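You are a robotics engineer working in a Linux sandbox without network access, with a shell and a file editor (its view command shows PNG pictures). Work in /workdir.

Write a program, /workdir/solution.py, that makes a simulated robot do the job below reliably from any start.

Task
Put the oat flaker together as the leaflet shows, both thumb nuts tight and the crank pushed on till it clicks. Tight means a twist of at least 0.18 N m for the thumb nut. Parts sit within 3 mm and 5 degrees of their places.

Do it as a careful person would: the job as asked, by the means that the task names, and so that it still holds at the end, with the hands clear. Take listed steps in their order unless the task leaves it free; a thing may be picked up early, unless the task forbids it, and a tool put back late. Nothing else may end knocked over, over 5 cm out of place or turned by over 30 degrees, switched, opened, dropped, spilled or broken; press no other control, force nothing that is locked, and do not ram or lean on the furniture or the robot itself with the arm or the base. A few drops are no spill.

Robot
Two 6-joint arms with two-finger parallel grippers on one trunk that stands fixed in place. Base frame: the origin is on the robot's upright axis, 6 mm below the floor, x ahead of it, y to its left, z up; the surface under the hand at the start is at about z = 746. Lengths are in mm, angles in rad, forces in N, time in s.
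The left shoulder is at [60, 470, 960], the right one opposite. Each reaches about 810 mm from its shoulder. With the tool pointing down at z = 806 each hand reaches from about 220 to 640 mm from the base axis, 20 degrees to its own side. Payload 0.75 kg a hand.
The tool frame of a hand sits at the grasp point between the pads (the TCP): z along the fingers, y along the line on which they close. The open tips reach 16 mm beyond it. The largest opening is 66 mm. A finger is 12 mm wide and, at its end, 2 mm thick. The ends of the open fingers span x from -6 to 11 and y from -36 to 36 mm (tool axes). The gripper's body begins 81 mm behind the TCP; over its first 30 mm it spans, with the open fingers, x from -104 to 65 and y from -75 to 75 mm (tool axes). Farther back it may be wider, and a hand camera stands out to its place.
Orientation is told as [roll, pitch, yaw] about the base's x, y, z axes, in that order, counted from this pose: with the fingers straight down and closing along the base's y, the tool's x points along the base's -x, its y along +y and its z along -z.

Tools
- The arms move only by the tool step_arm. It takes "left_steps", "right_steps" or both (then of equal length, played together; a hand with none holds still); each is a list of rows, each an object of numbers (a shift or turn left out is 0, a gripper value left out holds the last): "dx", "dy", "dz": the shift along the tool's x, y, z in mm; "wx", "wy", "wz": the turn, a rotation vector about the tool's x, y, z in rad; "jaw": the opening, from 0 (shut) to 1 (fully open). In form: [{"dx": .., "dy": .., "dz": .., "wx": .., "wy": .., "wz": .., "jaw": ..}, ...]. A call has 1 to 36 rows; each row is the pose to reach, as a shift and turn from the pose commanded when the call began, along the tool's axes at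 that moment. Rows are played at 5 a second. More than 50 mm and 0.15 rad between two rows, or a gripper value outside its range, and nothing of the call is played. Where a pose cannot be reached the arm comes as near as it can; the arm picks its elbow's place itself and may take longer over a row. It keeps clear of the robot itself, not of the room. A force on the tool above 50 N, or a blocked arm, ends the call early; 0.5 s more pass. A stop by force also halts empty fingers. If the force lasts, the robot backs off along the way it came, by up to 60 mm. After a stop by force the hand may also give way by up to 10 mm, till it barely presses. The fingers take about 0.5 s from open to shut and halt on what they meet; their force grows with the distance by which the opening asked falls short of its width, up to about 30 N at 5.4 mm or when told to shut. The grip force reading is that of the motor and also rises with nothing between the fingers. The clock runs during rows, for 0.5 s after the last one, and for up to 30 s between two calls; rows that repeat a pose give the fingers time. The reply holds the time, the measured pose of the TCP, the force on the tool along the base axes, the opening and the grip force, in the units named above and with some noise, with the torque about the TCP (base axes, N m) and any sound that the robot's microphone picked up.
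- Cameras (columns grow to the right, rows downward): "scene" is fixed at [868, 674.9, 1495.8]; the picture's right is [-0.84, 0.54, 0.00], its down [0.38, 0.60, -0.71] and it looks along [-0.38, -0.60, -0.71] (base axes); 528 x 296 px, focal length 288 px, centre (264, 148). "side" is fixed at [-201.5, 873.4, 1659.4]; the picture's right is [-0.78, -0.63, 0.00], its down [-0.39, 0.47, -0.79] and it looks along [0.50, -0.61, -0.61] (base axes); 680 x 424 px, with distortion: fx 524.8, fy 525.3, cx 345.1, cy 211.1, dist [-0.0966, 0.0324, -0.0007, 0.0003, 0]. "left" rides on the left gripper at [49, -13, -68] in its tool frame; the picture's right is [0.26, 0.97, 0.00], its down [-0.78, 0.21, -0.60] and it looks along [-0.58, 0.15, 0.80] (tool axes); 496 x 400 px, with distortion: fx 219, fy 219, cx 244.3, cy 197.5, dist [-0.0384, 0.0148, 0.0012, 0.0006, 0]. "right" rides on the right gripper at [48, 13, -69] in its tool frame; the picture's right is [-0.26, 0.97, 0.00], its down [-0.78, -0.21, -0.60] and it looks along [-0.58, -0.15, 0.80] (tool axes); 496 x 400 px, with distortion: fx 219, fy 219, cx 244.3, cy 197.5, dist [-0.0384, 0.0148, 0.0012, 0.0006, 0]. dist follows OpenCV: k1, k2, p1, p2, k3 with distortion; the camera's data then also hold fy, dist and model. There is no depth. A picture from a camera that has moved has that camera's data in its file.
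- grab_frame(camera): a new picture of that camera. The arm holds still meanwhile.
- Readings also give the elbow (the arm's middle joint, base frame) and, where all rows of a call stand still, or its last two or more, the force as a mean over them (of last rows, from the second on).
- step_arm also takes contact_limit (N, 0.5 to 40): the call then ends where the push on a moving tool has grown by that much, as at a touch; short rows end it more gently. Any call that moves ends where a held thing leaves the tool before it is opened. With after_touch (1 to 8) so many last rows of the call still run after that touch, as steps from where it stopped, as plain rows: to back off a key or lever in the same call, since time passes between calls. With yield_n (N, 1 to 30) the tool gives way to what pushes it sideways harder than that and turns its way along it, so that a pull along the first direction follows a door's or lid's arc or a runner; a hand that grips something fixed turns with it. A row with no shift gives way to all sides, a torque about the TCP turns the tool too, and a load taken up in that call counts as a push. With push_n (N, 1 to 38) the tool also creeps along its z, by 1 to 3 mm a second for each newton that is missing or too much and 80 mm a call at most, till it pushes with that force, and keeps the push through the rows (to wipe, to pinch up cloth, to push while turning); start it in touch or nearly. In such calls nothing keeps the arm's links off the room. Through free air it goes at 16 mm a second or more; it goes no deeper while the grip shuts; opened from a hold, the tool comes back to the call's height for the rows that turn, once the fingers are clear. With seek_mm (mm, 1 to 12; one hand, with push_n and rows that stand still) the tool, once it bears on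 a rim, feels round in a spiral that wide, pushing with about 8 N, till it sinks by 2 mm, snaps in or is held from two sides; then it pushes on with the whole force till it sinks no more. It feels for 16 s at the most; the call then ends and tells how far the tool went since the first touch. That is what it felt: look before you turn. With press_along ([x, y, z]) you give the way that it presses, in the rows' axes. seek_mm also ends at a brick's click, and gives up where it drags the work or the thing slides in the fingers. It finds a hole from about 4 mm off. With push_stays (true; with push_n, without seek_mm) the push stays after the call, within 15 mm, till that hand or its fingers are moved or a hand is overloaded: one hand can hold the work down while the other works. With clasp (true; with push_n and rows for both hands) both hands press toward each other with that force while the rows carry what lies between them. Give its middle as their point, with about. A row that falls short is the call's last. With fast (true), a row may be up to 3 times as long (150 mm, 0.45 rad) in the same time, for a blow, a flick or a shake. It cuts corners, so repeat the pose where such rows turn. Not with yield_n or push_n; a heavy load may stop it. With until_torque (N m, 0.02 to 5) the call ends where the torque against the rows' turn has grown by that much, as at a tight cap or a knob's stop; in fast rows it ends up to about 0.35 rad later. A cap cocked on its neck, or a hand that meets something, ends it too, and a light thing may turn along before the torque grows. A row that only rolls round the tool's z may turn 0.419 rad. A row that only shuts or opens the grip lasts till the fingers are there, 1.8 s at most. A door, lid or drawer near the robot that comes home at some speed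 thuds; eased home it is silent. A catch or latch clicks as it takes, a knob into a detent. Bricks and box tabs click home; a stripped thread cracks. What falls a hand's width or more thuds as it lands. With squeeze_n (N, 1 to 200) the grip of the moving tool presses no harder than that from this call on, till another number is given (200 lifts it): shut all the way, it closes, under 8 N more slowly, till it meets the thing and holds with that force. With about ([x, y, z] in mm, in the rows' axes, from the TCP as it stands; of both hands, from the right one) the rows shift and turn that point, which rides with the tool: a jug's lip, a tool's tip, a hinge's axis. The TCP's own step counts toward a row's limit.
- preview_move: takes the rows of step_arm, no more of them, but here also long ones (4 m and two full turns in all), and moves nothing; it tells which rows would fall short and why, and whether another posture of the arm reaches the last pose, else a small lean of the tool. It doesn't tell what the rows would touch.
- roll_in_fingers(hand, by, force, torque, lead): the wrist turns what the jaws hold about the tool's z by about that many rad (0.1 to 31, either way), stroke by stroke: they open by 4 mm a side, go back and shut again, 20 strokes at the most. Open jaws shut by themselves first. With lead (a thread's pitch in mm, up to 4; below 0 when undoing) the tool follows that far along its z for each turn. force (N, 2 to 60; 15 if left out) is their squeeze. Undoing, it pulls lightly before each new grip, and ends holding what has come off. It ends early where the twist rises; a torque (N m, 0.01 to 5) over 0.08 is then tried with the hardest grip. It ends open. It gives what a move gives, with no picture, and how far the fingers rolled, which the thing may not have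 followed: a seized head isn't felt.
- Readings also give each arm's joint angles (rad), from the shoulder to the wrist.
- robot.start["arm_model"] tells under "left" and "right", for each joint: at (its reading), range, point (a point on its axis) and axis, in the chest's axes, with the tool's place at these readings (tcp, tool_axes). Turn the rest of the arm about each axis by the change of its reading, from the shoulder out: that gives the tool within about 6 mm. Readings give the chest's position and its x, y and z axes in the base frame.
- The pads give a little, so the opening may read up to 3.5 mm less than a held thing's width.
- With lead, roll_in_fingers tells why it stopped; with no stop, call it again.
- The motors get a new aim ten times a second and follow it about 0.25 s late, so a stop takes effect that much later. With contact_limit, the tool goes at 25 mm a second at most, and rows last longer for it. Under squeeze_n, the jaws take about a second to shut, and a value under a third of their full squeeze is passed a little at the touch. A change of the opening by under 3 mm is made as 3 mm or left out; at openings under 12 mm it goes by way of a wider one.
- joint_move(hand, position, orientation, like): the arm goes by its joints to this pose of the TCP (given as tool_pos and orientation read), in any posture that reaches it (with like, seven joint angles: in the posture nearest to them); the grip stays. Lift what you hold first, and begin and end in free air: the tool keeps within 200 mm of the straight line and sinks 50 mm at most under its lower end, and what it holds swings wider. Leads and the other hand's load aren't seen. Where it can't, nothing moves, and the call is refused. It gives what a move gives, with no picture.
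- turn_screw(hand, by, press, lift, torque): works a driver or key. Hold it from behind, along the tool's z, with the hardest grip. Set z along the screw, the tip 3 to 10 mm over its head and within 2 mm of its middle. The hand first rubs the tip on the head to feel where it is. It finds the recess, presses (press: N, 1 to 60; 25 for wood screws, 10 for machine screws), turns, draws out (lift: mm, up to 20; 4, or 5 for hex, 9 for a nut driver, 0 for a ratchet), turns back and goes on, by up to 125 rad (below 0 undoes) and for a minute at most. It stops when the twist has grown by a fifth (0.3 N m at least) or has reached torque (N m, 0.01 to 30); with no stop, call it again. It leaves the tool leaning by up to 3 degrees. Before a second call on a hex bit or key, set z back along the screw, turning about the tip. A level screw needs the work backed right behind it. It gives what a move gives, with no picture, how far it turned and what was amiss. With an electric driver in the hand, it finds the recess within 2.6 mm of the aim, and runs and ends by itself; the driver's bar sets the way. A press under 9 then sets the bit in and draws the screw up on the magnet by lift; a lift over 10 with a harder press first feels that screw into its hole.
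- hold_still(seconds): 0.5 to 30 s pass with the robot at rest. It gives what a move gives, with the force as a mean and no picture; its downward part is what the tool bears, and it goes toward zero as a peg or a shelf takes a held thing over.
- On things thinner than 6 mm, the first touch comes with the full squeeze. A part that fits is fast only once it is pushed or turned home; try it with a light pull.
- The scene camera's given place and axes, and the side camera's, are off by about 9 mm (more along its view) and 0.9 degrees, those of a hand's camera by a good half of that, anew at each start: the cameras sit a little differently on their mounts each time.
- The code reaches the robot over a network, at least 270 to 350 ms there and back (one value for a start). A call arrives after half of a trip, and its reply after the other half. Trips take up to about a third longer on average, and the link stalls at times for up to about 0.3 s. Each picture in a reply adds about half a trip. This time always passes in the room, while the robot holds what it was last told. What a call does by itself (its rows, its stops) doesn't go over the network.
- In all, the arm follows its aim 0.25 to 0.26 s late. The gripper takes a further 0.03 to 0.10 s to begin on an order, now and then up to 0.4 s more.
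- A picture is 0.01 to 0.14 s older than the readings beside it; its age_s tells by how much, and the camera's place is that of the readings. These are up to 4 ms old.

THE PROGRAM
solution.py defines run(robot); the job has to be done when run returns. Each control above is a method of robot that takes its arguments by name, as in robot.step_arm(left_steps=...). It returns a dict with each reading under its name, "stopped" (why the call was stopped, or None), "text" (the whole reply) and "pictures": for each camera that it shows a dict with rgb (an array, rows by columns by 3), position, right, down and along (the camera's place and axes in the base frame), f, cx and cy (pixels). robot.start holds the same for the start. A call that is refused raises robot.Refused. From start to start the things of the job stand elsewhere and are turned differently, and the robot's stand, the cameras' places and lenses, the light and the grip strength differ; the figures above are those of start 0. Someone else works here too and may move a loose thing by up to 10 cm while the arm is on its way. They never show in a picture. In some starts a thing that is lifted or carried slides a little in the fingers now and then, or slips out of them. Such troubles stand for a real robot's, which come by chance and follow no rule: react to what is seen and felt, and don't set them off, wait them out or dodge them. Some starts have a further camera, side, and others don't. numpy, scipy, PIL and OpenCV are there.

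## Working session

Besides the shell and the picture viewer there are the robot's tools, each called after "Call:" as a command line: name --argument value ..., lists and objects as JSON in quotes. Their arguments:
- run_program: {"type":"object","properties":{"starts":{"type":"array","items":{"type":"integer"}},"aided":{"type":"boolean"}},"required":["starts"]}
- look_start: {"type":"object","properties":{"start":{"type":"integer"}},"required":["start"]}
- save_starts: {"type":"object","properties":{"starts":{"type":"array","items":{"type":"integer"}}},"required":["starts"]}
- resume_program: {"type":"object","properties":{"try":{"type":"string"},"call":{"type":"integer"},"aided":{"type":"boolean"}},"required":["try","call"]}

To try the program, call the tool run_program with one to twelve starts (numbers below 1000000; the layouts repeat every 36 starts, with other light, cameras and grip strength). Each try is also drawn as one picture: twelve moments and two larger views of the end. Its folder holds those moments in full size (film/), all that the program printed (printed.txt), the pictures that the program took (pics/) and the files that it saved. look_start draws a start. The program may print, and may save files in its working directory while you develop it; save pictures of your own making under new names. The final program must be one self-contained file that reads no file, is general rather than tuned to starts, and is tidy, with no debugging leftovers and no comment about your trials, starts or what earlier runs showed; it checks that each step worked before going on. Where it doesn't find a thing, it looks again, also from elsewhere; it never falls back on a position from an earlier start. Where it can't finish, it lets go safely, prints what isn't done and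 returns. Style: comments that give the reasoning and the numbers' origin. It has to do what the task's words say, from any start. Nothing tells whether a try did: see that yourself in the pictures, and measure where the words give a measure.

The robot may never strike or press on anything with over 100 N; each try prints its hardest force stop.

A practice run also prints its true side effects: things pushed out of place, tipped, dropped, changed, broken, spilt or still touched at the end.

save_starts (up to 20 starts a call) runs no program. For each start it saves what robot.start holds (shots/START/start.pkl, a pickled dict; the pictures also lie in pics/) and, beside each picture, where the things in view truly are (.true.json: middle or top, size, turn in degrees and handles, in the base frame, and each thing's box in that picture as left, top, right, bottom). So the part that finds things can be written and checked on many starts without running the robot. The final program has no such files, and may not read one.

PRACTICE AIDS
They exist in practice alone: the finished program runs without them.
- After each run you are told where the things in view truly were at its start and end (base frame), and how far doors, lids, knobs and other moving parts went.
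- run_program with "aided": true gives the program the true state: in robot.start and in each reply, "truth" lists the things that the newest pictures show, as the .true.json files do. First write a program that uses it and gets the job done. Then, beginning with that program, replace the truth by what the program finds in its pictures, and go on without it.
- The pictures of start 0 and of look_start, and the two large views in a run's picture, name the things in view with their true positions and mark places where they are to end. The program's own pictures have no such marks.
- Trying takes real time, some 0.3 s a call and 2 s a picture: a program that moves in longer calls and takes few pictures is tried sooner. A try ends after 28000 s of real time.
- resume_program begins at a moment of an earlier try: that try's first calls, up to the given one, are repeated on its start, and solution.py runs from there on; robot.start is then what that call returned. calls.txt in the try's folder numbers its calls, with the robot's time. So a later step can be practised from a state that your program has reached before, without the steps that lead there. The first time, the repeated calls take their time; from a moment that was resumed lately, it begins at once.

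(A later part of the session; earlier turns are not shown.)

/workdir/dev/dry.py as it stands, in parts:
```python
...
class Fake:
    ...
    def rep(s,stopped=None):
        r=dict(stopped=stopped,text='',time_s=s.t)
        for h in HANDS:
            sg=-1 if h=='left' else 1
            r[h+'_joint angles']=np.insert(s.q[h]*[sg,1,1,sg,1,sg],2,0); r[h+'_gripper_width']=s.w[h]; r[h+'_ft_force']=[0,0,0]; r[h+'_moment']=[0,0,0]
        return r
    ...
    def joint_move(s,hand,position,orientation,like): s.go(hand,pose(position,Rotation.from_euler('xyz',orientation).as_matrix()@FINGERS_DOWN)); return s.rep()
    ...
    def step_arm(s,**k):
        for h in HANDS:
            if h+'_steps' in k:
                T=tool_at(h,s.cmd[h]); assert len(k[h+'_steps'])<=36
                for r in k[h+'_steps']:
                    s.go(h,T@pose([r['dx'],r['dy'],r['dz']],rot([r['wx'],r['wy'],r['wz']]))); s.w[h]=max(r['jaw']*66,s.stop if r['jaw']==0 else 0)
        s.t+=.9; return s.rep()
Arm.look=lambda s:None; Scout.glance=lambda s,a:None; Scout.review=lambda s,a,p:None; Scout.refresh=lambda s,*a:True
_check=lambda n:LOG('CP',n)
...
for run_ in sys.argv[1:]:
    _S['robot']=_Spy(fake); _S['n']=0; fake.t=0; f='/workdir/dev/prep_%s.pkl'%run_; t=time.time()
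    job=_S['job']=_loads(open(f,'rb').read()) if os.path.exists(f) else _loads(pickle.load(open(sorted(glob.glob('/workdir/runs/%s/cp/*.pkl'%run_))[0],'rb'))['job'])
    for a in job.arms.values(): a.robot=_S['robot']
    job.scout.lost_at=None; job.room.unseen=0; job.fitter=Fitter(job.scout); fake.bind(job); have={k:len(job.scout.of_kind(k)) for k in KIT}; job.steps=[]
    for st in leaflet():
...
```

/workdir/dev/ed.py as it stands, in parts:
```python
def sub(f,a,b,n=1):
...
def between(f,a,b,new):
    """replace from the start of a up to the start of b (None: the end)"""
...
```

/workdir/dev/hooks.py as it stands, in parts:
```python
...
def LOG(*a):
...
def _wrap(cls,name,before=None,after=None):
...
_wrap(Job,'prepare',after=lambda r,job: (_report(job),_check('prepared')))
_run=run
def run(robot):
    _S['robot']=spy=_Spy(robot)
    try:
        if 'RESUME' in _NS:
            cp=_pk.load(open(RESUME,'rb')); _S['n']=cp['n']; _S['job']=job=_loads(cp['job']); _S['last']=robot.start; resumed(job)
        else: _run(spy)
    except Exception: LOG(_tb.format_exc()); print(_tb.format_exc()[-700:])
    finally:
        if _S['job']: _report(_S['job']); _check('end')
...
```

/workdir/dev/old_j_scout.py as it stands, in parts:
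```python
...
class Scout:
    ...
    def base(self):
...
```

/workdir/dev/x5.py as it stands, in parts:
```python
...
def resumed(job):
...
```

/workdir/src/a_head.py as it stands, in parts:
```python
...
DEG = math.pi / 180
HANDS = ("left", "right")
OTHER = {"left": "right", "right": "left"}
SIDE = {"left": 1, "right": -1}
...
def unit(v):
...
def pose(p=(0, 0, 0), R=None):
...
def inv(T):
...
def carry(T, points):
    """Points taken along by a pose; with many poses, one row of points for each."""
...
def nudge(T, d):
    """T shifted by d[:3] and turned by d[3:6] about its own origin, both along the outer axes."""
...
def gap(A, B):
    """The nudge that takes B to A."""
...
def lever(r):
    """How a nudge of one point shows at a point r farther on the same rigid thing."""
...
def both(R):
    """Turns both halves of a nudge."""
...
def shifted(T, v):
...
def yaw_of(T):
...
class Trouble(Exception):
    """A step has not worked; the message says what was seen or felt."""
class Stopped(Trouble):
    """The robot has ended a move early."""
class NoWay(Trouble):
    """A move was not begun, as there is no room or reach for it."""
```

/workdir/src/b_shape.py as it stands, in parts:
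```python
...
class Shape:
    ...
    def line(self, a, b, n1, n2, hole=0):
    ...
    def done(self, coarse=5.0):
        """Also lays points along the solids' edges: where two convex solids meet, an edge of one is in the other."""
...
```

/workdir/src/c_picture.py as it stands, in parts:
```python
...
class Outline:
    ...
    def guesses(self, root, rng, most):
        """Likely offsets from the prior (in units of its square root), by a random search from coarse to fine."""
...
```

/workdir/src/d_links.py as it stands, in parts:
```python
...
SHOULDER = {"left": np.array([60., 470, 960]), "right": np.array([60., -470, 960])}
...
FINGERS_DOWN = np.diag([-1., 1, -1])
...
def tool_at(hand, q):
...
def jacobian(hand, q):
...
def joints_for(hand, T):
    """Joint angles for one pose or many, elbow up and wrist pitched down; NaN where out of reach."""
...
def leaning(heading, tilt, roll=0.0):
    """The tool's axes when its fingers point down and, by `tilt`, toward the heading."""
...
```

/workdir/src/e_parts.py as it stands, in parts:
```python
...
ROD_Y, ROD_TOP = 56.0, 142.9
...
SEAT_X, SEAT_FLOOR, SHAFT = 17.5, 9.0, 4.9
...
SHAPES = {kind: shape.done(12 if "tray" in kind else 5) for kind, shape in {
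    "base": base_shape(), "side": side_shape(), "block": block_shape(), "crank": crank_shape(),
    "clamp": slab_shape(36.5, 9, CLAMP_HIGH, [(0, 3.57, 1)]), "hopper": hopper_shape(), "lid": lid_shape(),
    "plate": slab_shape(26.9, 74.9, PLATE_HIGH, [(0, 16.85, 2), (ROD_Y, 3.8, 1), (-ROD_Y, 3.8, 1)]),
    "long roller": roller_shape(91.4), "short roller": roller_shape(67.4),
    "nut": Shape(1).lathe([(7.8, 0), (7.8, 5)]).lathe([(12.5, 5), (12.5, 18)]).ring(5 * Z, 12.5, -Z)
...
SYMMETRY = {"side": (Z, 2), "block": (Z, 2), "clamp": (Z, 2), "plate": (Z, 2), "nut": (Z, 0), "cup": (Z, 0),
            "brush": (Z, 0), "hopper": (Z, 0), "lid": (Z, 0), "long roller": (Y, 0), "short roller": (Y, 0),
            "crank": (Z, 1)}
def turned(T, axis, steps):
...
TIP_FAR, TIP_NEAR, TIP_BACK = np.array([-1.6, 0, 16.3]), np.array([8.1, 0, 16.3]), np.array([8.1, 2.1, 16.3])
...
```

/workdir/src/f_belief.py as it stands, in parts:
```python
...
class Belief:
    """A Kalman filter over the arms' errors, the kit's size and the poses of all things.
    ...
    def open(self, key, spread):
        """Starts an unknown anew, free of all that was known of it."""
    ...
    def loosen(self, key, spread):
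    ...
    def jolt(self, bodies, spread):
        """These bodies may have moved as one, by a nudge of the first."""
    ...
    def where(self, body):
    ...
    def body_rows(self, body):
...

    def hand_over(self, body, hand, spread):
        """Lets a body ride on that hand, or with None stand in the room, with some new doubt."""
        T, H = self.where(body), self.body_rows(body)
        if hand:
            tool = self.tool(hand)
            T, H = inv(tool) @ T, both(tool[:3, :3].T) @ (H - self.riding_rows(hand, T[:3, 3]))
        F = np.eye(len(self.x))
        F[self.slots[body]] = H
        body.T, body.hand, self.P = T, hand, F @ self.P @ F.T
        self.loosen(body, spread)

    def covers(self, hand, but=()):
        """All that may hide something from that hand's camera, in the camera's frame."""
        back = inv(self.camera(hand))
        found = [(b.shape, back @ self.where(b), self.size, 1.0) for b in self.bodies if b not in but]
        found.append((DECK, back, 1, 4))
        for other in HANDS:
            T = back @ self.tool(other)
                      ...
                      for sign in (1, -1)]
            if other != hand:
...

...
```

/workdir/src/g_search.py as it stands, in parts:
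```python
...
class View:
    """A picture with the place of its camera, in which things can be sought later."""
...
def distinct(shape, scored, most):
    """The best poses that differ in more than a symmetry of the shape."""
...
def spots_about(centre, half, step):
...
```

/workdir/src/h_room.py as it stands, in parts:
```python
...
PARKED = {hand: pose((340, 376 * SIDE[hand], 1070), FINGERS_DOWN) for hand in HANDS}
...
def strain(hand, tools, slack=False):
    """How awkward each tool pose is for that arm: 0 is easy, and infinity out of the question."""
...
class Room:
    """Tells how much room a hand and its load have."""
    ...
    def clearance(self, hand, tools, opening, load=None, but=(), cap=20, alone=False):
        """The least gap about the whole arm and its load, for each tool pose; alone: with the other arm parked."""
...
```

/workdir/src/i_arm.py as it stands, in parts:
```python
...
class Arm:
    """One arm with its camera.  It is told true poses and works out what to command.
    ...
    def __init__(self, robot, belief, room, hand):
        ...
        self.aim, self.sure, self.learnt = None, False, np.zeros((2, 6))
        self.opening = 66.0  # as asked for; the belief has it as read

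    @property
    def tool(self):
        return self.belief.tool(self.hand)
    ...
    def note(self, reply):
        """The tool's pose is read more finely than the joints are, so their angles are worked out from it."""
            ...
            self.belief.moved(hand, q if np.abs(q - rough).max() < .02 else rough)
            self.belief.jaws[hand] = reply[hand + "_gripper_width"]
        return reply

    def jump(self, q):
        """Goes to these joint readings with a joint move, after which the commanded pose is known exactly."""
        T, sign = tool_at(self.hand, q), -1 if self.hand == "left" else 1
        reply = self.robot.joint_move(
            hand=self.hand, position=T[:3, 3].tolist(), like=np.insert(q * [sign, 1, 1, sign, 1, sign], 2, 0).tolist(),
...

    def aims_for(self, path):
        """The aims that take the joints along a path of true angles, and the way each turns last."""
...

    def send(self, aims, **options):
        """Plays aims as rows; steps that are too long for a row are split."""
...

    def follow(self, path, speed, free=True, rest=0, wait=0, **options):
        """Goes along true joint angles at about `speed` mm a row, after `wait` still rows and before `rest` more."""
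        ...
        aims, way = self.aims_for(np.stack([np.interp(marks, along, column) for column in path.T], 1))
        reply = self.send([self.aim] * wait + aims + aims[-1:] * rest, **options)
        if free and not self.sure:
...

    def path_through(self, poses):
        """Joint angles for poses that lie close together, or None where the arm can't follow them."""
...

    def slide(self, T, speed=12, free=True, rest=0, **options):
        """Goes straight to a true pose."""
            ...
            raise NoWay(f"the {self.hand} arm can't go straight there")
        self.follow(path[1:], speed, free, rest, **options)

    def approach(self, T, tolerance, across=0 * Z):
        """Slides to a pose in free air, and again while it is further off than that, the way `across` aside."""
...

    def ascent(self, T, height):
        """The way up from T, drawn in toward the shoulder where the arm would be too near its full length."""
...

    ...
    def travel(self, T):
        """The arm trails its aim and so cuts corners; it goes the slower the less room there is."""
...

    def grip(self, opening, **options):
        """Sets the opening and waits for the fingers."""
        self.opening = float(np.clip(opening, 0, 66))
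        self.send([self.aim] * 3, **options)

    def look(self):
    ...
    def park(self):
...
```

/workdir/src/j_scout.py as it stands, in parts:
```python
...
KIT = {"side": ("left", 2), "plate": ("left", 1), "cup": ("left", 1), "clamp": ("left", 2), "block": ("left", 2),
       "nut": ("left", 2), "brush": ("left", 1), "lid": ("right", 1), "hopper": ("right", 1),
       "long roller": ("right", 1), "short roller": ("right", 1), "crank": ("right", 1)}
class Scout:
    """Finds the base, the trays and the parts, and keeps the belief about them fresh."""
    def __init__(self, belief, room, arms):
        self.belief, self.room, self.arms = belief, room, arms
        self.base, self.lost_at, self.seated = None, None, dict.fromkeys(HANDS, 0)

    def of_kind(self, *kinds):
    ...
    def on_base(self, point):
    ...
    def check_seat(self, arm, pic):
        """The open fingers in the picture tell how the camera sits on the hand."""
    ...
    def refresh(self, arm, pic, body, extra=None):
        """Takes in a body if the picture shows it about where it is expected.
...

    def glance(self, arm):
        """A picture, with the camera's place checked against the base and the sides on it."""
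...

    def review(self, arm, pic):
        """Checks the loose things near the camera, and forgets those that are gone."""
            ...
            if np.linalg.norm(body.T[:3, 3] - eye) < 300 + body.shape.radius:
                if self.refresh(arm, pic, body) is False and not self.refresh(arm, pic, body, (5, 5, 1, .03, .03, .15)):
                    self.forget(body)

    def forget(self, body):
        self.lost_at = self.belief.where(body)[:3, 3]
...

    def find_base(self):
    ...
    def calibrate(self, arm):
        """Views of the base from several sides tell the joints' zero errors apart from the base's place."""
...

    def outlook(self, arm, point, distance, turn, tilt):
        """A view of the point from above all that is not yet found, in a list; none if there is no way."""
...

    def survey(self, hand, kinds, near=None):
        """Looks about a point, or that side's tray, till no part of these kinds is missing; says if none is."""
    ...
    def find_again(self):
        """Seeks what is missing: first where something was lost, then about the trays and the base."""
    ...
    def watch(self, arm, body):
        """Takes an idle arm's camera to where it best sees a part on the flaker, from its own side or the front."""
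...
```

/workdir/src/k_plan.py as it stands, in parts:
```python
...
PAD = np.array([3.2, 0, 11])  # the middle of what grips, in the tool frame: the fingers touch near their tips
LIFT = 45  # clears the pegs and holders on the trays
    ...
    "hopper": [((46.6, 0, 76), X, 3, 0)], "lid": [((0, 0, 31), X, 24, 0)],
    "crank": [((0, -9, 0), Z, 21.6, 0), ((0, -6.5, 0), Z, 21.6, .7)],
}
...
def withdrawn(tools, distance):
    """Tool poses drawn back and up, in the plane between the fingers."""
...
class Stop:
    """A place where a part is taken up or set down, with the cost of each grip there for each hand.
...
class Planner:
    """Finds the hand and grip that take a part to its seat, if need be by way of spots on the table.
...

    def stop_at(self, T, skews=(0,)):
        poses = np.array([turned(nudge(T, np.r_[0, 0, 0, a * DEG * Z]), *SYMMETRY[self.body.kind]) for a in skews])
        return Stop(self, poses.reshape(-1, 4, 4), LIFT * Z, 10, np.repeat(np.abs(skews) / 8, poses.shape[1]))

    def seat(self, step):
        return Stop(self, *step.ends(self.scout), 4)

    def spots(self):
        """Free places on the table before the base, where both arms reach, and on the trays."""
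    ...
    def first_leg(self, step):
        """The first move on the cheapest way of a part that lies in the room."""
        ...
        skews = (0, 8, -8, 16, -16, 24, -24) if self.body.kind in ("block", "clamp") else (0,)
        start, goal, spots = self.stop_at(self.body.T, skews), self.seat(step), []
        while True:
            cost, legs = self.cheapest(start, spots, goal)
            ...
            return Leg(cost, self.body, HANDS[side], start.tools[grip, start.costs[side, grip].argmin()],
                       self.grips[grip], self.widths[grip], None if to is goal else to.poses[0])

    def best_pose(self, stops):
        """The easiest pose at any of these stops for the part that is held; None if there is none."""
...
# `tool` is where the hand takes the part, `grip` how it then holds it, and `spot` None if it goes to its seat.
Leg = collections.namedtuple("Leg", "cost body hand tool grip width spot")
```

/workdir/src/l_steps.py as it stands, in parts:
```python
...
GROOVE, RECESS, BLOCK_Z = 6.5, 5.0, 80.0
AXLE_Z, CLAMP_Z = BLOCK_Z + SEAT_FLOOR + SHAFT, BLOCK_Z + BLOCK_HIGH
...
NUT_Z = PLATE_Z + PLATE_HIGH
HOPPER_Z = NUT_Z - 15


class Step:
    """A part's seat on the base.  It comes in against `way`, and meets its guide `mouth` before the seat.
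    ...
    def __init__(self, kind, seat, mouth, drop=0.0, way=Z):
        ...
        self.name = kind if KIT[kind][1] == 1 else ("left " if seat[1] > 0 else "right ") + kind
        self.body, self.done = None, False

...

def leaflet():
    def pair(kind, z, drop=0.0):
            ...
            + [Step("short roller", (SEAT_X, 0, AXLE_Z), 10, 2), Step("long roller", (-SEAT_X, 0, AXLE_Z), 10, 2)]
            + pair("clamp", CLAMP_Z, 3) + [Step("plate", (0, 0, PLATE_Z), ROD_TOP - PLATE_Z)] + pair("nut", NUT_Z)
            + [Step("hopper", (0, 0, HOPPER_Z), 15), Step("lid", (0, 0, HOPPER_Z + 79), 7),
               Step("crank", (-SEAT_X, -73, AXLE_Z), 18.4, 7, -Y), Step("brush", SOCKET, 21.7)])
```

```bash
cd /workdir/dev && cp -r ../src ../dev/src_before_028 && cat > e28.py <<'E'
from ed import *
# ---- arm
sub('i_arm.py','''        self.opening = 66.0  # as asked for; the belief has it as read
''','''        self.opening = 66.0  # as asked for; the belief has it as read
        self.hold = 0.0  # the opening as read when the load was taken
        self.dropped, self.heard = None, ""
''')
sub('i_arm.py','''            self.belief.jaws[hand] = reply[hand + "_gripper_width"]
        return reply
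''','''            self.belief.jaws[hand] = reply[hand + "_gripper_width"]
        self.heard += "".join(line for line in reply["text"].splitlines() if line.startswith("heard"))
        return reply
''')
between('i_arm.py','        reply = self.robot.joint_move(','    def aims_for','''        with contextlib.suppress(self.robot.Refused):
            self.note(self.robot.joint_move(
                hand=self.hand, like=np.insert(q * [sign, 1, 1, sign, 1, sign], 2, 0).tolist(), position=T[:3, 3].tolist(),
                orientation=Rotation.from_matrix(T[:3, :3] @ FINGERS_DOWN).as_euler("xyz").tolist()))
            self.aim, self.sure = q.copy(), True

''')
between('i_arm.py','    def send(','    def follow(','''    def rows(self, aims):
        back = inv(tool_at(self.hand, self.aim))
        steps = [gap(back @ tool_at(self.hand, q), np.eye(4)).tolist() for q in aims]
        return [dict(zip(("dx", "dy", "dz", "wx", "wy", "wz"), step), jaw=self.opening / 66) for step in steps]

    def play(self, moves, **options):
        """One call of the robot; `moves` has the aims for this arm, or for both."""
        rows = {arm.hand + "_steps": arm.rows(aims) for arm, aims in moves.items()}
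        try:
            reply = self.note(self.robot.step_arm(**rows, **options))
        except self.robot.Refused as refusal:
            raise NoWay(f"the {self.hand} arm's move was refused: {refusal}") from refusal
        stopped = reply["stopped"] or "out of reach" * ("out of reach" in reply["text"])
        for arm, aims in moves.items():
            arm.aim, arm.sure = (self.belief.q[arm.hand].copy(), False) if stopped else (aims[-1], arm.sure)
        if self.load and ("left the tool" in stopped or self.width < min(2, self.hold - 3)):
            self.lose()
        if stopped:
            raise Stopped(f"the {self.hand} arm stopped: {stopped}")
        return reply

    def lose(self):
        self.dropped = self.load
        self.belief.hand_over(self.dropped, None, (3, 3, 3, .1, .1, .1))
        raise Trouble(f"the {self.dropped.kind} has left the fingers")

    def send(self, aims):
        """Plays aims as rows; steps that are too long for a row are split."""
        split, before = [], self.aim
        for aim in aims:
            step = gap(tool_at(self.hand, aim), tool_at(self.hand, before))
            parts = max(1, math.ceil(np.linalg.norm(step[:3]) / 47), math.ceil(np.linalg.norm(step[3:]) / .14))
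            split += [before + (aim - before) * (i + 1) / parts for i in range(parts)]
            before = aim
        return [self.play({self: split[first:first + 36]}) for first in range(0, len(split), 36)][-1]

''')
sub('i_arm.py','def follow(self, path, speed, free=True, rest=0, wait=0, **options):','def follow(self, path, speed, free=True, rest=0, wait=0):')
sub('i_arm.py','aims[-1:] * rest, **options)','aims[-1:] * rest)')
sub('i_arm.py','def slide(self, T, speed=12, free=True, rest=0, **options):','def slide(self, T, speed=12, free=True, rest=0):')
sub('i_arm.py','speed, free, rest, **options)','speed, free, rest)')
sub('i_arm.py','def grip(self, opening, **options):','def grip(self, opening):')
sub('i_arm.py','self.send([self.aim] * 3, **options)','self.send([self.aim] * 3)')
sub('i_arm.py','''    def ascent(''','''    def withdraw(self):
        """Takes the empty hand back and up from what it has been at, as far as the arm allows."""
        for back in (withdrawn(self.tool, 55), self.tool @ pose(-45 * Z), withdrawn(self.tool, 25)):
            with contextlib.suppress(NoWay):
                return self.slide(back, 6, free=False)
        raise NoWay(f"the {self.hand} hand can't draw back")

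    def ascent(''')
# ---- belief
between('f_belief.py','    def hand_over(','    def covers(','''    def tie(self, body, T, hand, H, spread):
        """Gives a body a new pose that changes with the unknowns by H, and has some doubt of its own."""
        F = np.eye(len(self.x))
        F[self.slots[body]] = H
        body.T, body.hand, self.P = T, hand, F @ self.P @ F.T
        self.loosen(body, spread)

    def hand_over(self, body, hand, spread):
        """Lets a held body stand in the room."""
        self.tie(body, self.where(body), hand, self.body_rows(body), spread)

    def rest_on(self, body, T, support, spread):
        self.tie(body, T, None, lever(T[:3, 3] - support.T[:3, 3]) @ self.body_rows(support), spread)

''')
sub('f_belief.py','def hand_over(self, body, hand, spread):','def release(self, body, spread):')
sub('f_belief.py','self.tie(body, self.where(body), hand, self','self.tie(body, self.where(body), None, self')
sub('i_arm.py','self.belief.hand_over(self.dropped, None,','self.belief.release(self.dropped,')
# ---- scout
between('j_scout.py','    def glance(','    def review(','''    def track_flaker(self, arm, pic):
        """The base stands loose, so where it isn't as expected it may have slid, with all that is on it."""
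        slid = (7, 7, .1, .001, .001, .07)
        match = self.belief.match(arm.hand, pic, self.base, slid, tries=8)
        if match.share > .55 and match.all_round > .45 and match.seen > .35 and match.surprise < 5:
            self.belief.jolt(self.flaker, slid)
            self.belief.take(arm.hand, self.base, match)
            return True
        return False

    def find_flaker(self, arm):
        """Seeks the base from above, up to 140 mm from where it was."""
        belief, start = self.belief, self.base.T
        for turn, tilt in ((0, 20), (-.7, 25), (.5, 10), (-.3, 40)):
            for view in self.outlook(arm, self.base.T[:3, 3], 380, turn, tilt, bare=True):
                rough = view.guesses("base", np.eye(4), spots_about(start, (140, 140), 7),
                                     yaw_of(start) + np.arange(-54, 55, 6) * DEG, np.ones_like(view.colour["warm"]))
                for T in distinct(self.base.shape, rough, 8) + [start]:
                    motion = T @ inv(self.base.T)
                    for body in self.flaker:
                        body.T = motion @ body.T
                    if self.track_flaker(arm, view.pic):
                        self.strayed = False
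                        return
        raise Trouble("the base is not to be seen")

    def glance(self, arm):
        """A picture, with the camera's place checked against the base and the sides on it."""
        pic = arm.look()
        self.check_seat(arm, pic)
        there = self.refresh(arm, pic, self.base)
        if not there and not self.track_flaker(arm, pic) and there is False:
            self.strayed = True
        for body in self.flaker:
            if body.kind in ("side", "plate"):
                self.refresh(arm, pic, body)
        return pic

''')
sub('j_scout.py','''        self.base, self.lost_at, self.seated = None, None, dict.fromkeys(HANDS, 0)
''','''        self.base, self.seated = None, dict.fromkeys(HANDS, 0)
        self.lost_at, self.strayed = None, False  # where something was last missed, and whether the base was
''')
sub('j_scout.py','(5, 5, 1, .03, .03, .15)','(7, 7, 3, .05, .05, .2)')
between('j_scout.py','    def outlook(','    def survey(','''    def outlook(self, arm, point, distance, turn, tilt, bare=False):
        """A view of the point from above all that is not yet found, in a list; none if there is no way.

        Unless it is `bare`, what is known is checked in it.
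        """
        self.room.unseen = 50 + max([SHAPES[kind].high[2] for kind in filter(self.lacks, KIT)] + [210 * bare])
        try:
            arm.view(point, distance, yaw_of(self.room.frame) - arm.heading(point) + SIDE[arm.hand] * turn, tilt * DEG)
        except NoWay:
            return []
        finally:
            self.room.unseen = 0
        pic = arm.look() if bare else self.glance(arm)
        if not bare:
            self.review(arm, pic)
        return [View(self.belief, arm.hand, pic)]

''')
sub('j_scout.py','''    def forget(self, body):''','''    def confirm(self):
        if self.lost_at is not None or self.strayed:
            raise Trouble("things are not where they were")

    def forget(self, body):''')
# ---- plan
sub('k_plan.py','"crank": [((0, -9, 0), Z, 21.6, 0), ((0, -6.5, 0), Z, 21.6, .7)],','"crank": [((0, -5.5, 0), Z, 21.6, 0)],')
sub('k_plan.py','''    def stop_at(self, T, skews=(0,)):''','''    def stop_at(self, T, skews=(0,), lift=LIFT * Z):''')
sub('k_plan.py','poses.reshape(-1, 4, 4), LIFT * Z, 10,','poses.reshape(-1, 4, 4), lift, 10,')
sub('k_plan.py','''        return Stop(self, *step.ends(self.scout), 4)
''','''        stop = Stop(self, *step.ends(self.scout), 4)
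        if step.kind == "crank":
            stop.costs[HANDS.index("left")] = np.inf  # that hand has to hold against the push
        return stop
''')
sub('k_plan.py','''        start, goal, spots = self.stop_at(self.body.T, skews), self.seat(step), []
''','''        goal, spots = self.seat(step), []
        start = self.stop_at(self.body.T, skews, goal.lift if step.near(self.scout, self.body.T) else LIFT * Z)
''')
sub('k_plan.py','''self.grips[grip], self.widths[grip], None if''','''self.grips[grip], self.widths[grip], start.lift, None if''')
sub('k_plan.py','"cost body hand tool grip width spot"','"cost body hand tool grip width lift spot"')
# ---- steps
between('l_steps.py','        self.body, self.done = None, False','def leaflet','''        self.body = None  # the part, once it has come to its guide
        self.done, self.turns = False, 0.0

    def place(self, scout):
        return scout.base.T @ pose(self.seat * scout.belief.size)

    def poses(self, scout, height=0.0):
        """The poses in which the part is that far from its seat; the crank may point any way."""
        T = self.place(scout) @ pose(height * self.way)
        return turned(T, *((Y, 0) if self.kind == "crank" else SYMMETRY[self.kind]))

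    def ends(self, scout):
        """The poses in which the part may be let go, and its straight way out from there."""
        return self.poses(scout, self.drop), scout.base.T[:3, :3] @ self.way * (self.mouth * scout.belief.size + 12)

    def miss(self, scout, T):
        """How far a pose is from the seat: along the way, across it, and by what angle."""
        local, (axis, steps) = inv(self.place(scout)) @ T, SYMMETRY[self.kind]
        if steps == 2:
            angle = min(np.linalg.norm(gap(T, seat)[3:]) for seat in self.poses(scout))
        else:
            axis = Y if self.kind == "crank" else axis
            angle = math.acos(np.clip(axis @ local[:3, :3] @ axis, -1, 1))
        return local[:3, 3] @ self.way, np.linalg.norm(np.cross(local[:3, 3], self.way)), angle

    def near(self, scout, T):
        """Whether a part at T is in its guide, or lies over it."""
        height, aside, _ = self.miss(scout, T)
        return aside < 30 and -8 < height < self.mouth + 25


''')
sub('l_steps.py','pair("nut", NUT_Z)','pair("nut", NUT_Z, THREAD)')
sub('l_steps.py','Step("crank", (-SEAT_X, -73, AXLE_Z), 18.4, 7, -Y)','Step("crank", (-SEAT_X, -76, AXLE_Z), 15.4 + END_PLAY, END_PLAY, -Y)')
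sub('l_steps.py','''HOPPER_Z = NUT_Z - 15
''','''HOPPER_Z = NUT_Z - 15
THREAD = 6.1  # how far above its seat a nut's thread takes; the pitch is 1 mm
END_PLAY = 2.8  # how far a roller can slide either way between the blocks
''')
E
python e28.py && cat > ../src/m_fit.py <<'E'
# ---------------------------------------------------------------- handling the parts

class Guide:
    """The straight way of a held part into its seat.  Heights count from the seat, along that way.

    The arm is soft, so a part that bears on something just stays behind its aim, at about 0.7 N a mm.
    """

    def __init__(self, fitter, arm, step, seat):
        self.fitter, self.scout, self.arm, self.step, self.body = fitter, fitter.scout, arm, step, arm.load
        self.seat = shifted(inv(self.scout.base.T) @ seat, -step.drop * step.way)
        self.mouth = step.mouth * arm.belief.size

    def tool(self, height, aside=0 * X, turn=0.0):
        offset = np.r_[height * self.step.way + aside, turn * self.step.way]
        return self.scout.base.T @ nudge(self.seat, offset) @ inv(self.body.T)

    @property
    def reached(self):
        return self.step.miss(self.scout, self.arm.belief.where(self.body))[0]

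    def push(self, height):
        self.arm.belief.jolt(self.scout.flaker, (.7, .7, .1, .001, .001, .007))
        self.arm.slide(self.tool(height), 2 if abs(self.reached - height) < 15 else 4, free=False, rest=1)

    def stir(self, rim, depth, reach):
        """Rubs the part lightly over a rim till it sinks.

        The arm is too soft round its waist to drag a part that way against friction.  So the part
        is shaken the stiff way, and while it slides it also drifts across, from -reach to reach.
        """
        arm, way = self.arm, self.step.way
        out = (arm.tool[:3, 3] - SHOULDER[arm.hand]) @ self.scout.base.T[:3, :3]
        stiff = unit(np.cross(way, np.cross(Z, out)))
        for rows in np.arange(1, 37).reshape(3, 12):
            path = arm.path_through([self.tool(
                rim - depth, reach * ((i / 18 - 1) * np.cross(way, stiff) + .75 * math.sin(i * math.pi / 3) * stiff),
                .008 * reach * math.sin(i * math.pi / 6)) for i in rows])
            if path is None or self.reached < rim - .6 * depth:
                return
            arm.send(arm.aims_for(path)[0])

    def enter(self, rim, *observers):
        """Gets the part past a rim."""
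        depth = min(10, rim - self.step.drop + 2)
        for attempt, reach in enumerate((2.5, -2.5, 3.5, -3.5, 2, -4.5, 4.5)):
            self.arm.approach(self.tool(rim + 6), 3)
            self.fitter.check_load(self.arm, *observers)
            self.scout.confirm()
            self.arm.approach(self.tool(rim + 3), 1, across=self.step.way)
            self.push(rim - 5)
            first = rim - self.reached  #DEV
            self.stir(rim, 5, reach)
            second = rim - self.reached  #DEV
            self.push(rim - depth)
            LOG('ENTRY', self.step.name, attempt, 'depth %.1f/%.1f/%.1f of %.1f' % (first, second, rim - self.reached, depth))
            if self.reached < rim - .45 * depth:
                return
        raise Trouble(f"the {self.step.name} doesn't find its way in")

    def lower(self, height):
        """Goes down the guide in stages; a part that cocks and jams on the way is eased and shaken."""
        for reach in (1.5, -2, 2.5, 0):
            stages = np.linspace(self.reached, height, 2 + int(abs(self.reached - height) / 25))
            for stage in stages[1:]:
                if self.reached > stage + 1:
                    self.push(stage)
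                if self.reached > stage + 4:
                    break
            else:
                return
            LOG('JAM', self.step.name, self.reached, stage)
            jam = self.reached
            self.push(jam + 1)
            self.fitter.check_load(self.arm)
            if reach and self.reached > height + 4:
                self.stir(self.reached, 6, reach)
        # from a little way up it may still settle by its own weight
        if self.reached > height + 25:
            raise Trouble(f"the {self.step.name} jams on its way down")


class Fitter:
    """Takes parts up, sets them down and fits them."""

    def __init__(self, scout):
        self.scout, self.belief, self.room, self.arms = scout, scout.belief, scout.room, scout.arms
        self.taken_from = None

    def opening_for(self, arm, tool, body, width, spares):
        """The opening that leaves most room on both faces of the fingers, on their way to or from `tool`."""
        way = [withdrawn(tool, back) for back in (0, 10, 25)]
        gaps = [min(spare / 2, self.room.clearance(arm.hand, way, min(66, width + spare), but=[body], alone=True).min())
                for spare in spares]
        return min(66, width + spares[np.argmax(gaps)])

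    def take(self, leg):
        arm, body, scout = self.arms[leg.hand], leg.body, self.scout
        wanted = inv(body.T) @ leg.tool
        self.arms[OTHER[leg.hand]].park()
        arm.opening = self.opening_for(arm, leg.tool, body, leg.width, (7, 10, 14, 18, 24, 30))
        arm.travel(withdrawn(leg.tool, 55))
        for back in (22, 0):
            scout.review(arm, scout.glance(arm))
            scout.confirm()
            arm.approach(withdrawn(body.T @ wanted, back), 2 + back / 10)
        arm.grip(0)
        if not -4.5 < arm.width - leg.width < 6:
            self.belief.loosen(body, (4, 4, 2, .05, .05, .1))
            raise Trouble(f"the fingers closed to {arm.width:.0f} mm on the {body.kind}")
        # the fingers square the part up to themselves, but leave it as it was within their plane
        offset = gap(inv(body.T @ wanted) @ arm.tool, np.eye(4)) * [1, 0, 1, 0, 1, 0]
        self.taken_from, arm.hold = body.T, arm.width
        body.T, body.hand = inv(leg.grip @ nudge(np.eye(4), offset)), arm.hand
        self.belief.open(body, (1, .8, 1, .03, .04, .04))
        arm.slide(shifted(arm.tool, leg.lift), 7, free=False)
        self.check_load(arm)
        return arm

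    def check_load(self, arm, *observers):
        """Measures how the part sits in the fingers, in which it may have slid."""
        body, seen = arm.load, []
        self.belief.loosen(body, (1, .2, 1, .01, .03, .01))
        for viewer in (arm,) + observers:
            pic = self.scout.glance(viewer)
            for extra in (None, (4, 4, 4, .15, .15, .15), (10, 10, 10, .3, .3, .3))[:3 if viewer is arm else 1]:
                seen.append(self.scout.refresh(viewer, pic, body, extra))
                if seen[-1]:
                    break
        if any(seen):
            return
        LOG('UNSEEN', body.kind, seen)
        if arm.width < .3 * arm.hold:
            arm.lose()
        if False in seen:
            raise Trouble(f"the {body.kind} doesn't sit in the fingers as it should")

    def let_go(self, arm):
        body = arm.load
        opening = self.opening_for(arm, arm.tool, body, arm.width + 2, (4, 7, 10, 14))
        self.belief.release(body, (1, 1, 2, .03, .03, .03))
        arm.grip(opening)
        arm.withdraw()

    def set_down(self, arm, spot=None):
        """Stands the part that is held on the spot or, if the grip doesn't allow that, on any free one."""
        body, planner = arm.load, Planner(self.scout, arm.load)
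        T = planner.best_pose([] if spot is None else [planner.stop_at(spot)])
        T = planner.best_pose(planner.spots()) if T is None else T
        T = self.taken_from if T is None else T
        self.arms[OTHER[arm.hand]].park()
        arm.travel(shifted(T, 35 * Z) @ inv(body.T))
        with contextlib.suppress(Trouble):
            self.check_load(arm)
        if arm.load:
            arm.approach(shifted(T, 5 * Z) @ inv(body.T), 2)
            arm.slide(shifted(T, -2 * Z) @ inv(body.T), 3, free=False)
            self.let_go(arm)
            self.scout.review(arm, self.scout.glance(arm))

    def offer(self, arm, step, seat):
        """Brings the part before its guide."""
        guide = Guide(self, arm, step, seat)
        self.arms[OTHER[arm.hand]].park()
        arm.travel(guide.tool(guide.mouth + 12))
        step.body = arm.load
        return guide

    def insert(self, guide):
        """Lines the part up with both cameras, and takes it down to its seat."""
        arm, step, other = guide.arm, guide.step, self.arms[OTHER[guide.arm.hand]]
        self.scout.watch(other, arm.load)
        guide.enter(guide.mouth, other)
        other.park()
        if step.kind == "side":
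            guide.lower(GROOVE + 6)
            guide.enter(GROOVE)
        guide.lower(step.drop)
        LOG('SEAT', step.name, 'height %.1f' % guide.reached)

    def verify(self, arm, step, height=0.0):
        """Checks that the part which was let go has come down to that height, from three sides if need be."""
        scout, body, astray, votes = self.scout, step.body, [], []
        left_at, seats = body.T, step.poses(scout, height)
        seats = sorted(seats, key=lambda T: np.linalg.norm(gap(T, left_at)[3:]))[:24 if step.kind == "crank" else 1]
        for viewer in (arm, self.arms[OTHER[arm.hand]], arm):
            if votes:
                self.arms[OTHER[viewer.hand]].park()
                scout.watch(viewer, body)
            pic = scout.glance(viewer)
            scout.confirm()
            for T in seats + [left_at]:
                self.belief.rest_on(body, T, scout.base, (2, 2, 4, .04, .15 if step.kind == "crank" else .04, .07))
                votes.append(scout.refresh(viewer, pic, body))
                above, aside, angle = step.miss(scout, body.T)
                if votes[-1] or len(seats) < 2: LOG('VERIFY', step.name, votes[-1], 'up %.1f aside %.1f angle %.1f' % (above - height, aside, angle / DEG))  #DEV
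                # a part that has missed its guide rests on a rim, at least 4 mm up or 5 degrees askew
                if votes[-1] and above < height + 3.2 and aside < 5 and angle < 4.5 * DEG:
                    return self.settle(body, seats[0] if T is left_at else T)
                astray += [body.T] * bool(votes[-1])
        if not astray and False not in votes and step.miss(scout, left_at)[0] < step.drop + 4:
            return self.settle(body, seats[0])  # it was felt to go home, and no picture says otherwise
        step.body, body.fitted = None, False
        if astray:
            self.belief.rest_on(body, astray[-1], scout.base, (2, 2, 2, .04, .04, .04))
        else:
            scout.forget(body)
        raise Trouble(f"the {step.name} is not in its seat")

    def settle(self, body, T):
        self.belief.rest_on(body, T, self.scout.base, (.6, .6, 3, .01, .01, .01))
        body.fitted = True

    def clear(self, arm, step):
        """Gets a hand empty and away from the work, whatever has gone wrong."""
        if arm.load:
            T = self.belief.where(arm.load)
            if step.near(self.scout, T):
                out = max(0, step.mouth + 12 - step.miss(self.scout, T)[0]) * self.scout.base.T[:3, :3] @ step.way
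                arm.slide(shifted(arm.tool, out), 4, free=False)
            step.body = None
            # rollers and the brush are only safe in their holders
            self.set_down(arm, self.taken_from if step.kind in ("long roller", "short roller", "brush") else None)
            return
        if not arm.opening:
            arm.grip(arm.width + 10)
        if arm.gaps([arm.joints])[0] < 15:
            arm.withdraw()


E
cat > ../src/n_nut.py <<'E'
# ---------------------------------------------------------------- the thumb nuts

class Spanner:
    """Runs a nut down its rod and tightens it, in strokes about the rod.

    Mostly the rod is too far off for an upright hand, so the hand leans and swings round it.
    The pads slip on the nut at about twice the twist asked for, so they can't strip the thread.
    """

    TIGHT = .18  # N m

    def __init__(self, fitter, step):
        self.fitter, self.scout, self.belief, self.step, self.body = fitter, fitter.scout, fitter.belief, step, step.body
        sweeps = [(self.sweep(arm, tilt), tilt, arm) for arm in fitter.arms.values() for tilt in np.arange(0, 61, 7.5) * DEG]
        self.axes, self.tilt, self.arm = max(sweeps, key=lambda s: len(s[0]) * (1 - s[1] / 3))
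        if len(self.axes) < 5:
            raise NoWay(f"no hand can turn the {step.name}")
        self.width, self.friction, self.twists = 25 * self.belief.size, [], []
        self.at = self.middle = len(self.axes) // 2

    @property
    def height(self):
        return max(0.0, THREAD - self.step.turns)

    def tools(self, axes, sink=0.0):
        head = carry(self.step.place(self.scout), (self.height + 12 * self.belief.size - sink) * Z)
        return np.array([pose(head - R @ PAD, R) for R in axes])

    def sweep(self, arm, tilt):
        """The tool's axes, 10 degrees apart, along the longest clockwise stroke with that lean."""
        heading = arm.heading(self.body.T[:3, 3])
        axes = np.array([leaning(heading - a * DEG, tilt) for a in range(-140, 141, 10)])
        tools, middle = self.tools(axes), len(axes) // 2
        fine = (strain(arm.hand, tools) < 2.2) & np.isfinite(strain(arm.hand, withdrawn(tools[middle], 55)))
        if fine.any():
            fine[fine] = arm.room.clearance(arm.hand, tools[fine], 40, but=[self.body, self.scout.base], alone=True) > 1
        first, last = middle - np.argmin(np.r_[fine[middle::-1], 0]), middle + np.argmin(np.r_[fine[middle:], 0])
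        return axes[first + 1:last]

    def swing(self, to, opening, sink=0.0):
        """Sets the fingers and swings the hand; gives the torque on it about the rod, as the last joint feels it."""
        arm, marks = self.arm, np.linspace(self.at, to, abs(to - self.at) + 1).round().astype(int)
        path = arm.path_through(self.tools(self.axes[marks], sink))
        if path is None:
            raise NoWay(f"the {arm.hand} arm can't swing round the {self.step.name}")
        wait, arm.opening, self.at = 2 * (opening != arm.opening), opening, to
        reply = arm.follow(path, 20, free=bool(opening), rest=1, wait=wait)
        if not opening and abs(arm.width - self.width) > 5:
            raise Trouble(f"the fingers have lost the {self.step.name}")
        return -(reply[arm.hand + "_moment"] @ arm.tool[:3, 2]) / math.cos(self.tilt)

    def stroke(self, first, last):
        """Swings back with open fingers, which tells the wrist's own friction, and turns the nut."""
        self.friction.append(-self.swing(first, self.width + 12))
        if len(self.twists) % 4 == 0 or self.twists[-1] > self.TIGHT:
            self.scout.glance(self.arm)
            self.arm.approach(self.tools(self.axes)[first], 2)
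        # a light push helps the thread to take
        self.twists.append(self.swing(last, 0, 2 if self.height > 3 else .3) - np.mean(self.friction))
        self.step.turns += (last - first) / 36
        self.belief.jolt(self.scout.flaker, (.5, .5, .05, .0005, .0005, .006))
        LOG('STROKE', 'turns %.2f twist %.2f friction %.2f' % (self.step.turns, self.twists[-1], self.friction[-1]))

    @property
    def tight(self):
        """A single twist is read to about 0.07 N m, so it takes several; more still before the thread is used up."""
        count = 3 if self.step.turns > THREAD + .3 else 7
        last = self.twists[-count:]
        return len(last) == count and np.mean(last) > self.TIGHT + .03 and min(last) > .1

    def run(self):
        """Says whether the nut was felt to be tight."""
        arm, last = self.arm, len(self.axes) - 1
        self.fitter.arms[OTHER[arm.hand]].park()
        arm.opening = self.width + 12
        arm.travel(withdrawn(self.tools(self.axes)[self.middle], 30))
        self.scout.glance(arm)
        self.scout.confirm()
        arm.slide(self.tools(self.axes)[self.middle], 6)
        while not self.tight and (self.step.turns < THREAD + 2 or len(self.twists) < 6):
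            # pads that slip a long way roll off the nut, so near the end the strokes are short
            if self.step.turns + last / 36 > THREAD - .3 or max(self.twists[-2:], default=0) > self.TIGHT + .05:
                self.stroke(self.middle - 2, self.middle + 2)
            else:
                self.stroke(0, last)
        arm.grip(self.width + 12)
        self.swing(self.middle, arm.opening)
        arm.withdraw()
        return self.tight


E
cat > ../src/o_crank.py <<'E'
# ---------------------------------------------------------------- the crank

class Press:
    """Pushes the crank on till it clicks.

    That takes more than the loose base stands, so the shut left fingers hold against the shaft's
    other end.  They also keep the roller at the right end of its play, which leaves the fingers
    on the hub room beside the top plate.
    """

    YIELD = 1 / np.array([60, 265, 227, 78, 150, 10.4])  # rad for each N m: how far a blocked joint's aim must lead
    LEAD = 3.0  # N, by which the left hand pushes harder: the roller slides at 2 and the base at about 12

    def __init__(self, guide):
        self.guide, self.scout, self.arm, self.other = guide, guide.scout, guide.arm, guide.scout.arms["left"]
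        self.stands = {}

    @property
    def axis(self):
        return self.scout.base.T[:3, 1]

    def bracing(self, R, back):
        """The left tool's pose with the upper edge of its tips that far from the shaft's end, when that is flush."""
        return pose(self.scout.on_base((-SEAT_X, ROD_Y + 9, AXLE_Z)) + back * self.axis - R @ TIP_NEAR, R)

    def brace(self):
        other, yaw = self.other, yaw_of(self.scout.base.T)
        axes = np.array([leaning(yaw - turn * DEG, tilt * DEG) for turn in (90, 75, 60, 45) for tilt in (55, 65, 75, 85)])
        near, far = (np.array([self.bracing(R, back) for R in axes]) for back in (5, 25))
        costs = np.maximum(strain("left", near), strain("left", far)) + 2 * axes[:, :, 2] @ self.axis
        costs[other.room.clearance("left", near, 0, but=self.scout.of_kind("long roller"), cap=3) < 1.5] = np.inf
        if costs.min() == np.inf:
            raise NoWay("the left hand can't reach the shaft's end")
        R, other.opening = axes[costs.argmin()], 0.0
        other.travel(self.bracing(R, 25))
        self.scout.glance(other)
        self.scout.confirm()
        other.approach(self.bracing(R, 9), 1.5, across=self.axis)
        other.slide(self.bracing(R, -2), 2, free=False, rest=1)
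        self.stands[other] = shifted(other.tool, -self.axis)
        self.squeeze([1, 1])
        LOG('BRACE', gap(other.tool, self.bracing(R, 0))[:3], R[:, 2])

    def squeeze(self, forces):
        """Presses along the shaft with one force for each row.  The aims lead in the joints, as the arms yield there."""
        moves = {}
        for arm, T in self.stands.items():
            q = joints_for(arm.hand, T)
            rest, per_newton = arm.aims_for([q])[0][0], self.YIELD * (self.axis @ jacobian(arm.hand, q)[:3]) / 1000
            moves[arm] = [rest + per_newton * (force if arm is self.arm else -force - self.LEAD) for force in forces]
        list(moves)[-1].play(moves, fast=True)

    @property
    def clicked(self):
        return "snap" in self.arm.heard or "click" in self.arm.heard

    def run(self):
        guide, arm = self.guide, self.arm
        self.brace()
        arm.heard = ""
        guide.enter(guide.mouth)
        guide.push(END_PLAY + 1)
        for force in range(5, 36, 3):
            if not self.clicked:
                self.stands[arm] = pose(arm.tool[:3, 3] + 1.5 * self.axis, guide.tool(0)[:3, :3])
                with contextlib.suppress(Stopped):
                    self.squeeze([force / 2, force, force, force / 2, 1])
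                LOG('PRESS', force, guide.reached, arm.width)
        self.other.slide(shifted(self.other.tool, 25 * self.axis), 6, free=False)
        self.other.park()
        self.scout.belief.jolt(self.scout.flaker, (2, 2, .1, .001, .001, .02))
        guide.fitter.check_load(arm)
        # a light pull takes the roller to its stop, and a crank that isn't fast beyond
        guide.push(END_PLAY + (3 if self.clicked else 9))
        LOG('PULL', self.clicked, guide.reached)
        if not self.clicked and guide.reached > END_PLAY + 4:
            raise Trouble("the crank doesn't click")
        middle = guide.reached - END_PLAY
        for beyond in (0, .7, 1.5, 2.5, 4):
            if guide.reached > middle + .7:
                guide.push(middle - beyond)
        LOG('SEAT', 'crank', 'height %.1f' % guide.reached)


E
cat > ../src/z_run.py <<'E'
# ---------------------------------------------------------------- the job

class Job:
    ATTEMPTS = 9  # for each step; a part may have to be set down and taken anew up to three times

    def __init__(self, robot):
        self.belief = Belief()
        self.room = Room(self.belief)
        self.arms = {hand: Arm(robot, self.belief, self.room, hand) for hand in HANDS}
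        self.scout = Scout(self.belief, self.room, self.arms)
        self.fitter, self.steps, self.doubts = Fitter(self.scout), leaflet(), []
        self.arms["left"].note(robot.start)
        for hand, arm in self.arms.items():
            arm.aim = self.belief.q[hand].copy()

    def prepare(self):
        for hand, arm in self.arms.items():
            arm.jump(joints_for(hand, PARKED[hand]))
        self.scout.find_base()
        for hand in ("right", "left"):
            self.arms[OTHER[hand]].park()
            self.scout.calibrate(self.arms[hand])
            self.scout.survey(hand, [kind for kind in KIT if KIT[kind][0] == hand])

    def fetch(self, step):
        """Takes a part of the step's kind one leg on: to its seat, or to a spot from which it can be taken better."""
        scout, fitter = self.scout, self.fitter
        bodies = [body for body in scout.loose if body.kind == step.kind]
        bodies = [body for body in bodies if step.near(scout, body.T)] or bodies
        legs = [Planner(scout, body).first_leg(step) for body in bodies]
        if not any(legs):
            raise NoWay(f"no grip takes a {step.kind} to its place" if legs else f"no {step.kind} is to be seen")
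        leg = min(filter(None, legs), key=lambda leg: leg.cost)
        arm = fitter.take(leg)
        planner = Planner(scout, leg.body)
        seat = planner.best_pose([planner.seat(step)] * (leg.spot is None))
        if seat is None:
            fitter.set_down(arm, leg.spot)
            return arm
        guide = fitter.offer(arm, step, seat)
        if step.kind == "crank":
            Press(guide).run()
        else:
            fitter.insert(guide)
        fitter.let_go(arm)
        return arm

    def attempt(self, step):
        scout, fitter = self.scout, self.fitter
        arm = min(self.arms.values(), key=lambda a: np.linalg.norm(gap(a.tool, scout.base.T)[:3]))
        if scout.strayed:
            self.arms[OTHER[arm.hand]].park()
            scout.find_flaker(arm)
        if scout.lost_at is not None or not step.body and not any(body.kind == step.kind for body in scout.loose):
            scout.find_again()
        if not step.body:
            arm = self.fetch(step)
        if step.body and step.kind == "nut":
            fitter.verify(arm, step, max(0, THREAD - step.turns))
            spanner = Spanner(fitter, step)
            tight, arm = spanner.run(), spanner.arm
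            LOG('TWIST', tight, step.turns, spanner.arm.hand, spanner.tilt / DEG, len(spanner.axes))
            self.doubts += [f"the {step.name} wasn't felt to get tight"] * (not tight)
        if step.body:
            fitter.verify(arm, step)
            step.done = True

    def recover(self, step):
        """Gets both hands empty and clear, the idle one first, and notes a part that has fallen."""
        for arm in sorted(self.arms.values(), key=lambda a: bool(a.load)):
            for _ in range(3):
                with contextlib.suppress(Trouble):
                    self.fitter.clear(arm, step)
                    break
            # what fell over its guide may have dropped in, so that is looked for there first
            if arm.dropped and arm.dropped is not step.body:
                self.scout.forget(arm.dropped)
            arm.dropped = None
        step.turns *= bool(step.body)

    def work(self):
        """Each part goes on top of the last, so the work ends at a step that can't be done."""
        for step in self.steps:
            for _ in range(self.ATTEMPTS):
                try:
                    if not step.done and not any(arm.load for arm in self.arms.values()):
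                        self.attempt(step)
                except Trouble as trouble:
                    LOG('TROUBLE', trouble)
                    self.recover(step)
            if not step.done:
                return

    def finish(self):
        for arm in self.arms.values():
            with contextlib.suppress(Trouble):
                arm.park()
        undone = [step.name for step in self.steps if not step.done]
        print("Not fitted: " + ", ".join(undone) if undone else "The oat flaker is together", *self.doubts, sep="; ")


def run(robot):
    job = Job(robot)
    try:
        job.prepare()
        job.work()
    except Trouble as trouble:
        print(trouble)
    job.finish()
E
cd /workdir; grep -n "hand_over\|let_go" src/*.py dev/hooks.py; python - <<'E'
import sys; sys.path.insert(0,'/workdir/dev')
from ed import *
sub('/workdir/dev/dry.py',"r[h+'_gripper_width']=s.w[h];","T=tool_at(h,s.q[h]); r[h+'_tool_pos']=T[:3,3]; r[h+'_orientation']=Rotation.from_matrix(T[:3,:3]@FINGERS_DOWN).as_euler('xyz'); r[h+'_gripper_width']=s.w[h];")
sub('/workdir/dev/dry.py',"s.t+=.9; return s.rep()","s.t+=.9; r=s.rep(); r['text']='heard: snap'*('left_steps' in k and 'right_steps' in k); return r")
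sub('/workdir/dev/dry.py',"s.stop if r['jaw']==0 else 0","s.stop if r['jaw']==0 and not (h=='left' and _S.get('kind')=='crank' and s.job.arms['right'].load) else 0")
sub('/workdir/dev/dry.py',"for a in job.arms.values(): a.robot=_S['robot']","for a in job.arms.values(): a.robot=_S['robot']\n    _upgrade(job)")
sub('/workdir/dev/hooks.py',"_run=run\n","""def _upgrade(job):
    for a in job.arms.values():
        for k,v in dict(hold=0.,dropped=None,heard='').items(): a.__dict__.setdefault(k,v)
    job.scout.__dict__.setdefault('strayed',False); job.fitter.__dict__.setdefault('taken_from',None); job.__dict__.setdefault('doubts',[])
    new={s.name:s for s in leaflet()}
    for s in job.steps: s.__dict__.update({k:v for k,v in new[s.name].__dict__.items() if k not in('body','done','turns') or k not in s.__dict__})
_wrap(Scout,'track_flaker',after=lambda r,s,*a: r and LOG('SLID',s.base.T[:3,3],yaw_of(s.base.T)/DEG))
_wrap(Scout,'find_flaker',before=lambda s,*a: LOG('STRAYED'))
_run=run
""")
sub('/workdir/dev/hooks.py',"_S['last']=robot.start; resumed(job)","_S['last']=robot.start; _upgrade(job); resumed(job)")
E
cat > dev/lg.sh <<'E'
#!/bin/bash
# lg.sh RUN...: one line for each step
for r in "$@"; do echo "== $r"; grep "ENTRY\|SEAT\|VERIFY\|TROUBLE\|FORGET\|TEXT\|NOLINE\|NOROUTE q\|JAM\|UNSEEN\|SLID\|STRAYED\|TWIST\|PULL\|REFUSED\|Error" ${LOGDIR:-/workdir/runs}/$r/log.txt | sed -E 's/^ *([0-9]+) +[0-9.]+ /\1 /; s/^[0-9]+ ENTRY [a-z ]* ([0-9]+) depth (.*) of .*/e\1:\2/; s/^[0-9]+ SEAT .* height /h/; s/ +/ /g; s/\[ /[/g; s/VERIFY //' | awk '/^[eh]-?[0-9]/{printf "%s ",$0; next}{print}' | cut -c1-230; done
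E
dev/mk.sh && echo built && cd dev && python dry.py 011_start7 011_start2
```

```text
src/m_fit.py:138:    def let_go(self, arm):
src/m_fit.py:158:            self.let_go(arm)
src/z_run.py:45:        fitter.let_go(arm)
builtTraceback (most recent call last):
  File "/workdir/dev/dry.py", line 36, in <module>
    _upgrade(job)
    ~~~~~~~~^^^^^
  File "/workdir/solution.py", line 2549, in _upgrade
    job.scout.__dict__.setdefault('strayed',False); job.fitter.__dict__.setdefault('taken_from',None); job.__dict__.setdefault('doubts',[])
                                                    ^^^^^^^^^^
AttributeError: 'Job' object has no attribute 'fitter'
```

```bash
cd /workdir && sed -i 's/^    _upgrade(job)$/    job.fitter=Fitter(job.scout); job.steps=[]; _upgrade(job)/' dev/dry.py && sed -i "s/Scout.refresh=lambda s,\*a:True/Scout.refresh=lambda s,*a:True; Scout.find_again=lambda s:None/" dev/dry.py && cd dev && (python dry.py 011_start7 011_start1 & python dry.py 011_start2 011_start3; wait)
```

```text
011_start7 ok calls 487 sim 1600 cpu 24 not done [] /tmp/dry4313
011_start1 ok calls 163 sim 488 cpu 12 not done ['right clamp', 'plate', 'left nut', 'hopper', 'lid', 'crank', 'brush'] /tmp/dry4313
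011_start2 ok calls 470 sim 1497 cpu 28 not done ['crank', 'brush'] /tmp/dry4314
011_start3 ok calls 242 sim 724 cpu 23 not done ['left block', 'right block', 'short roller', 'long roller', 'left clamp', 'right clamp', 'plate', 'left nut', 'right nut', 'hopper', 'lid', 'crank', 'brush'] /tmp/dry4314
```

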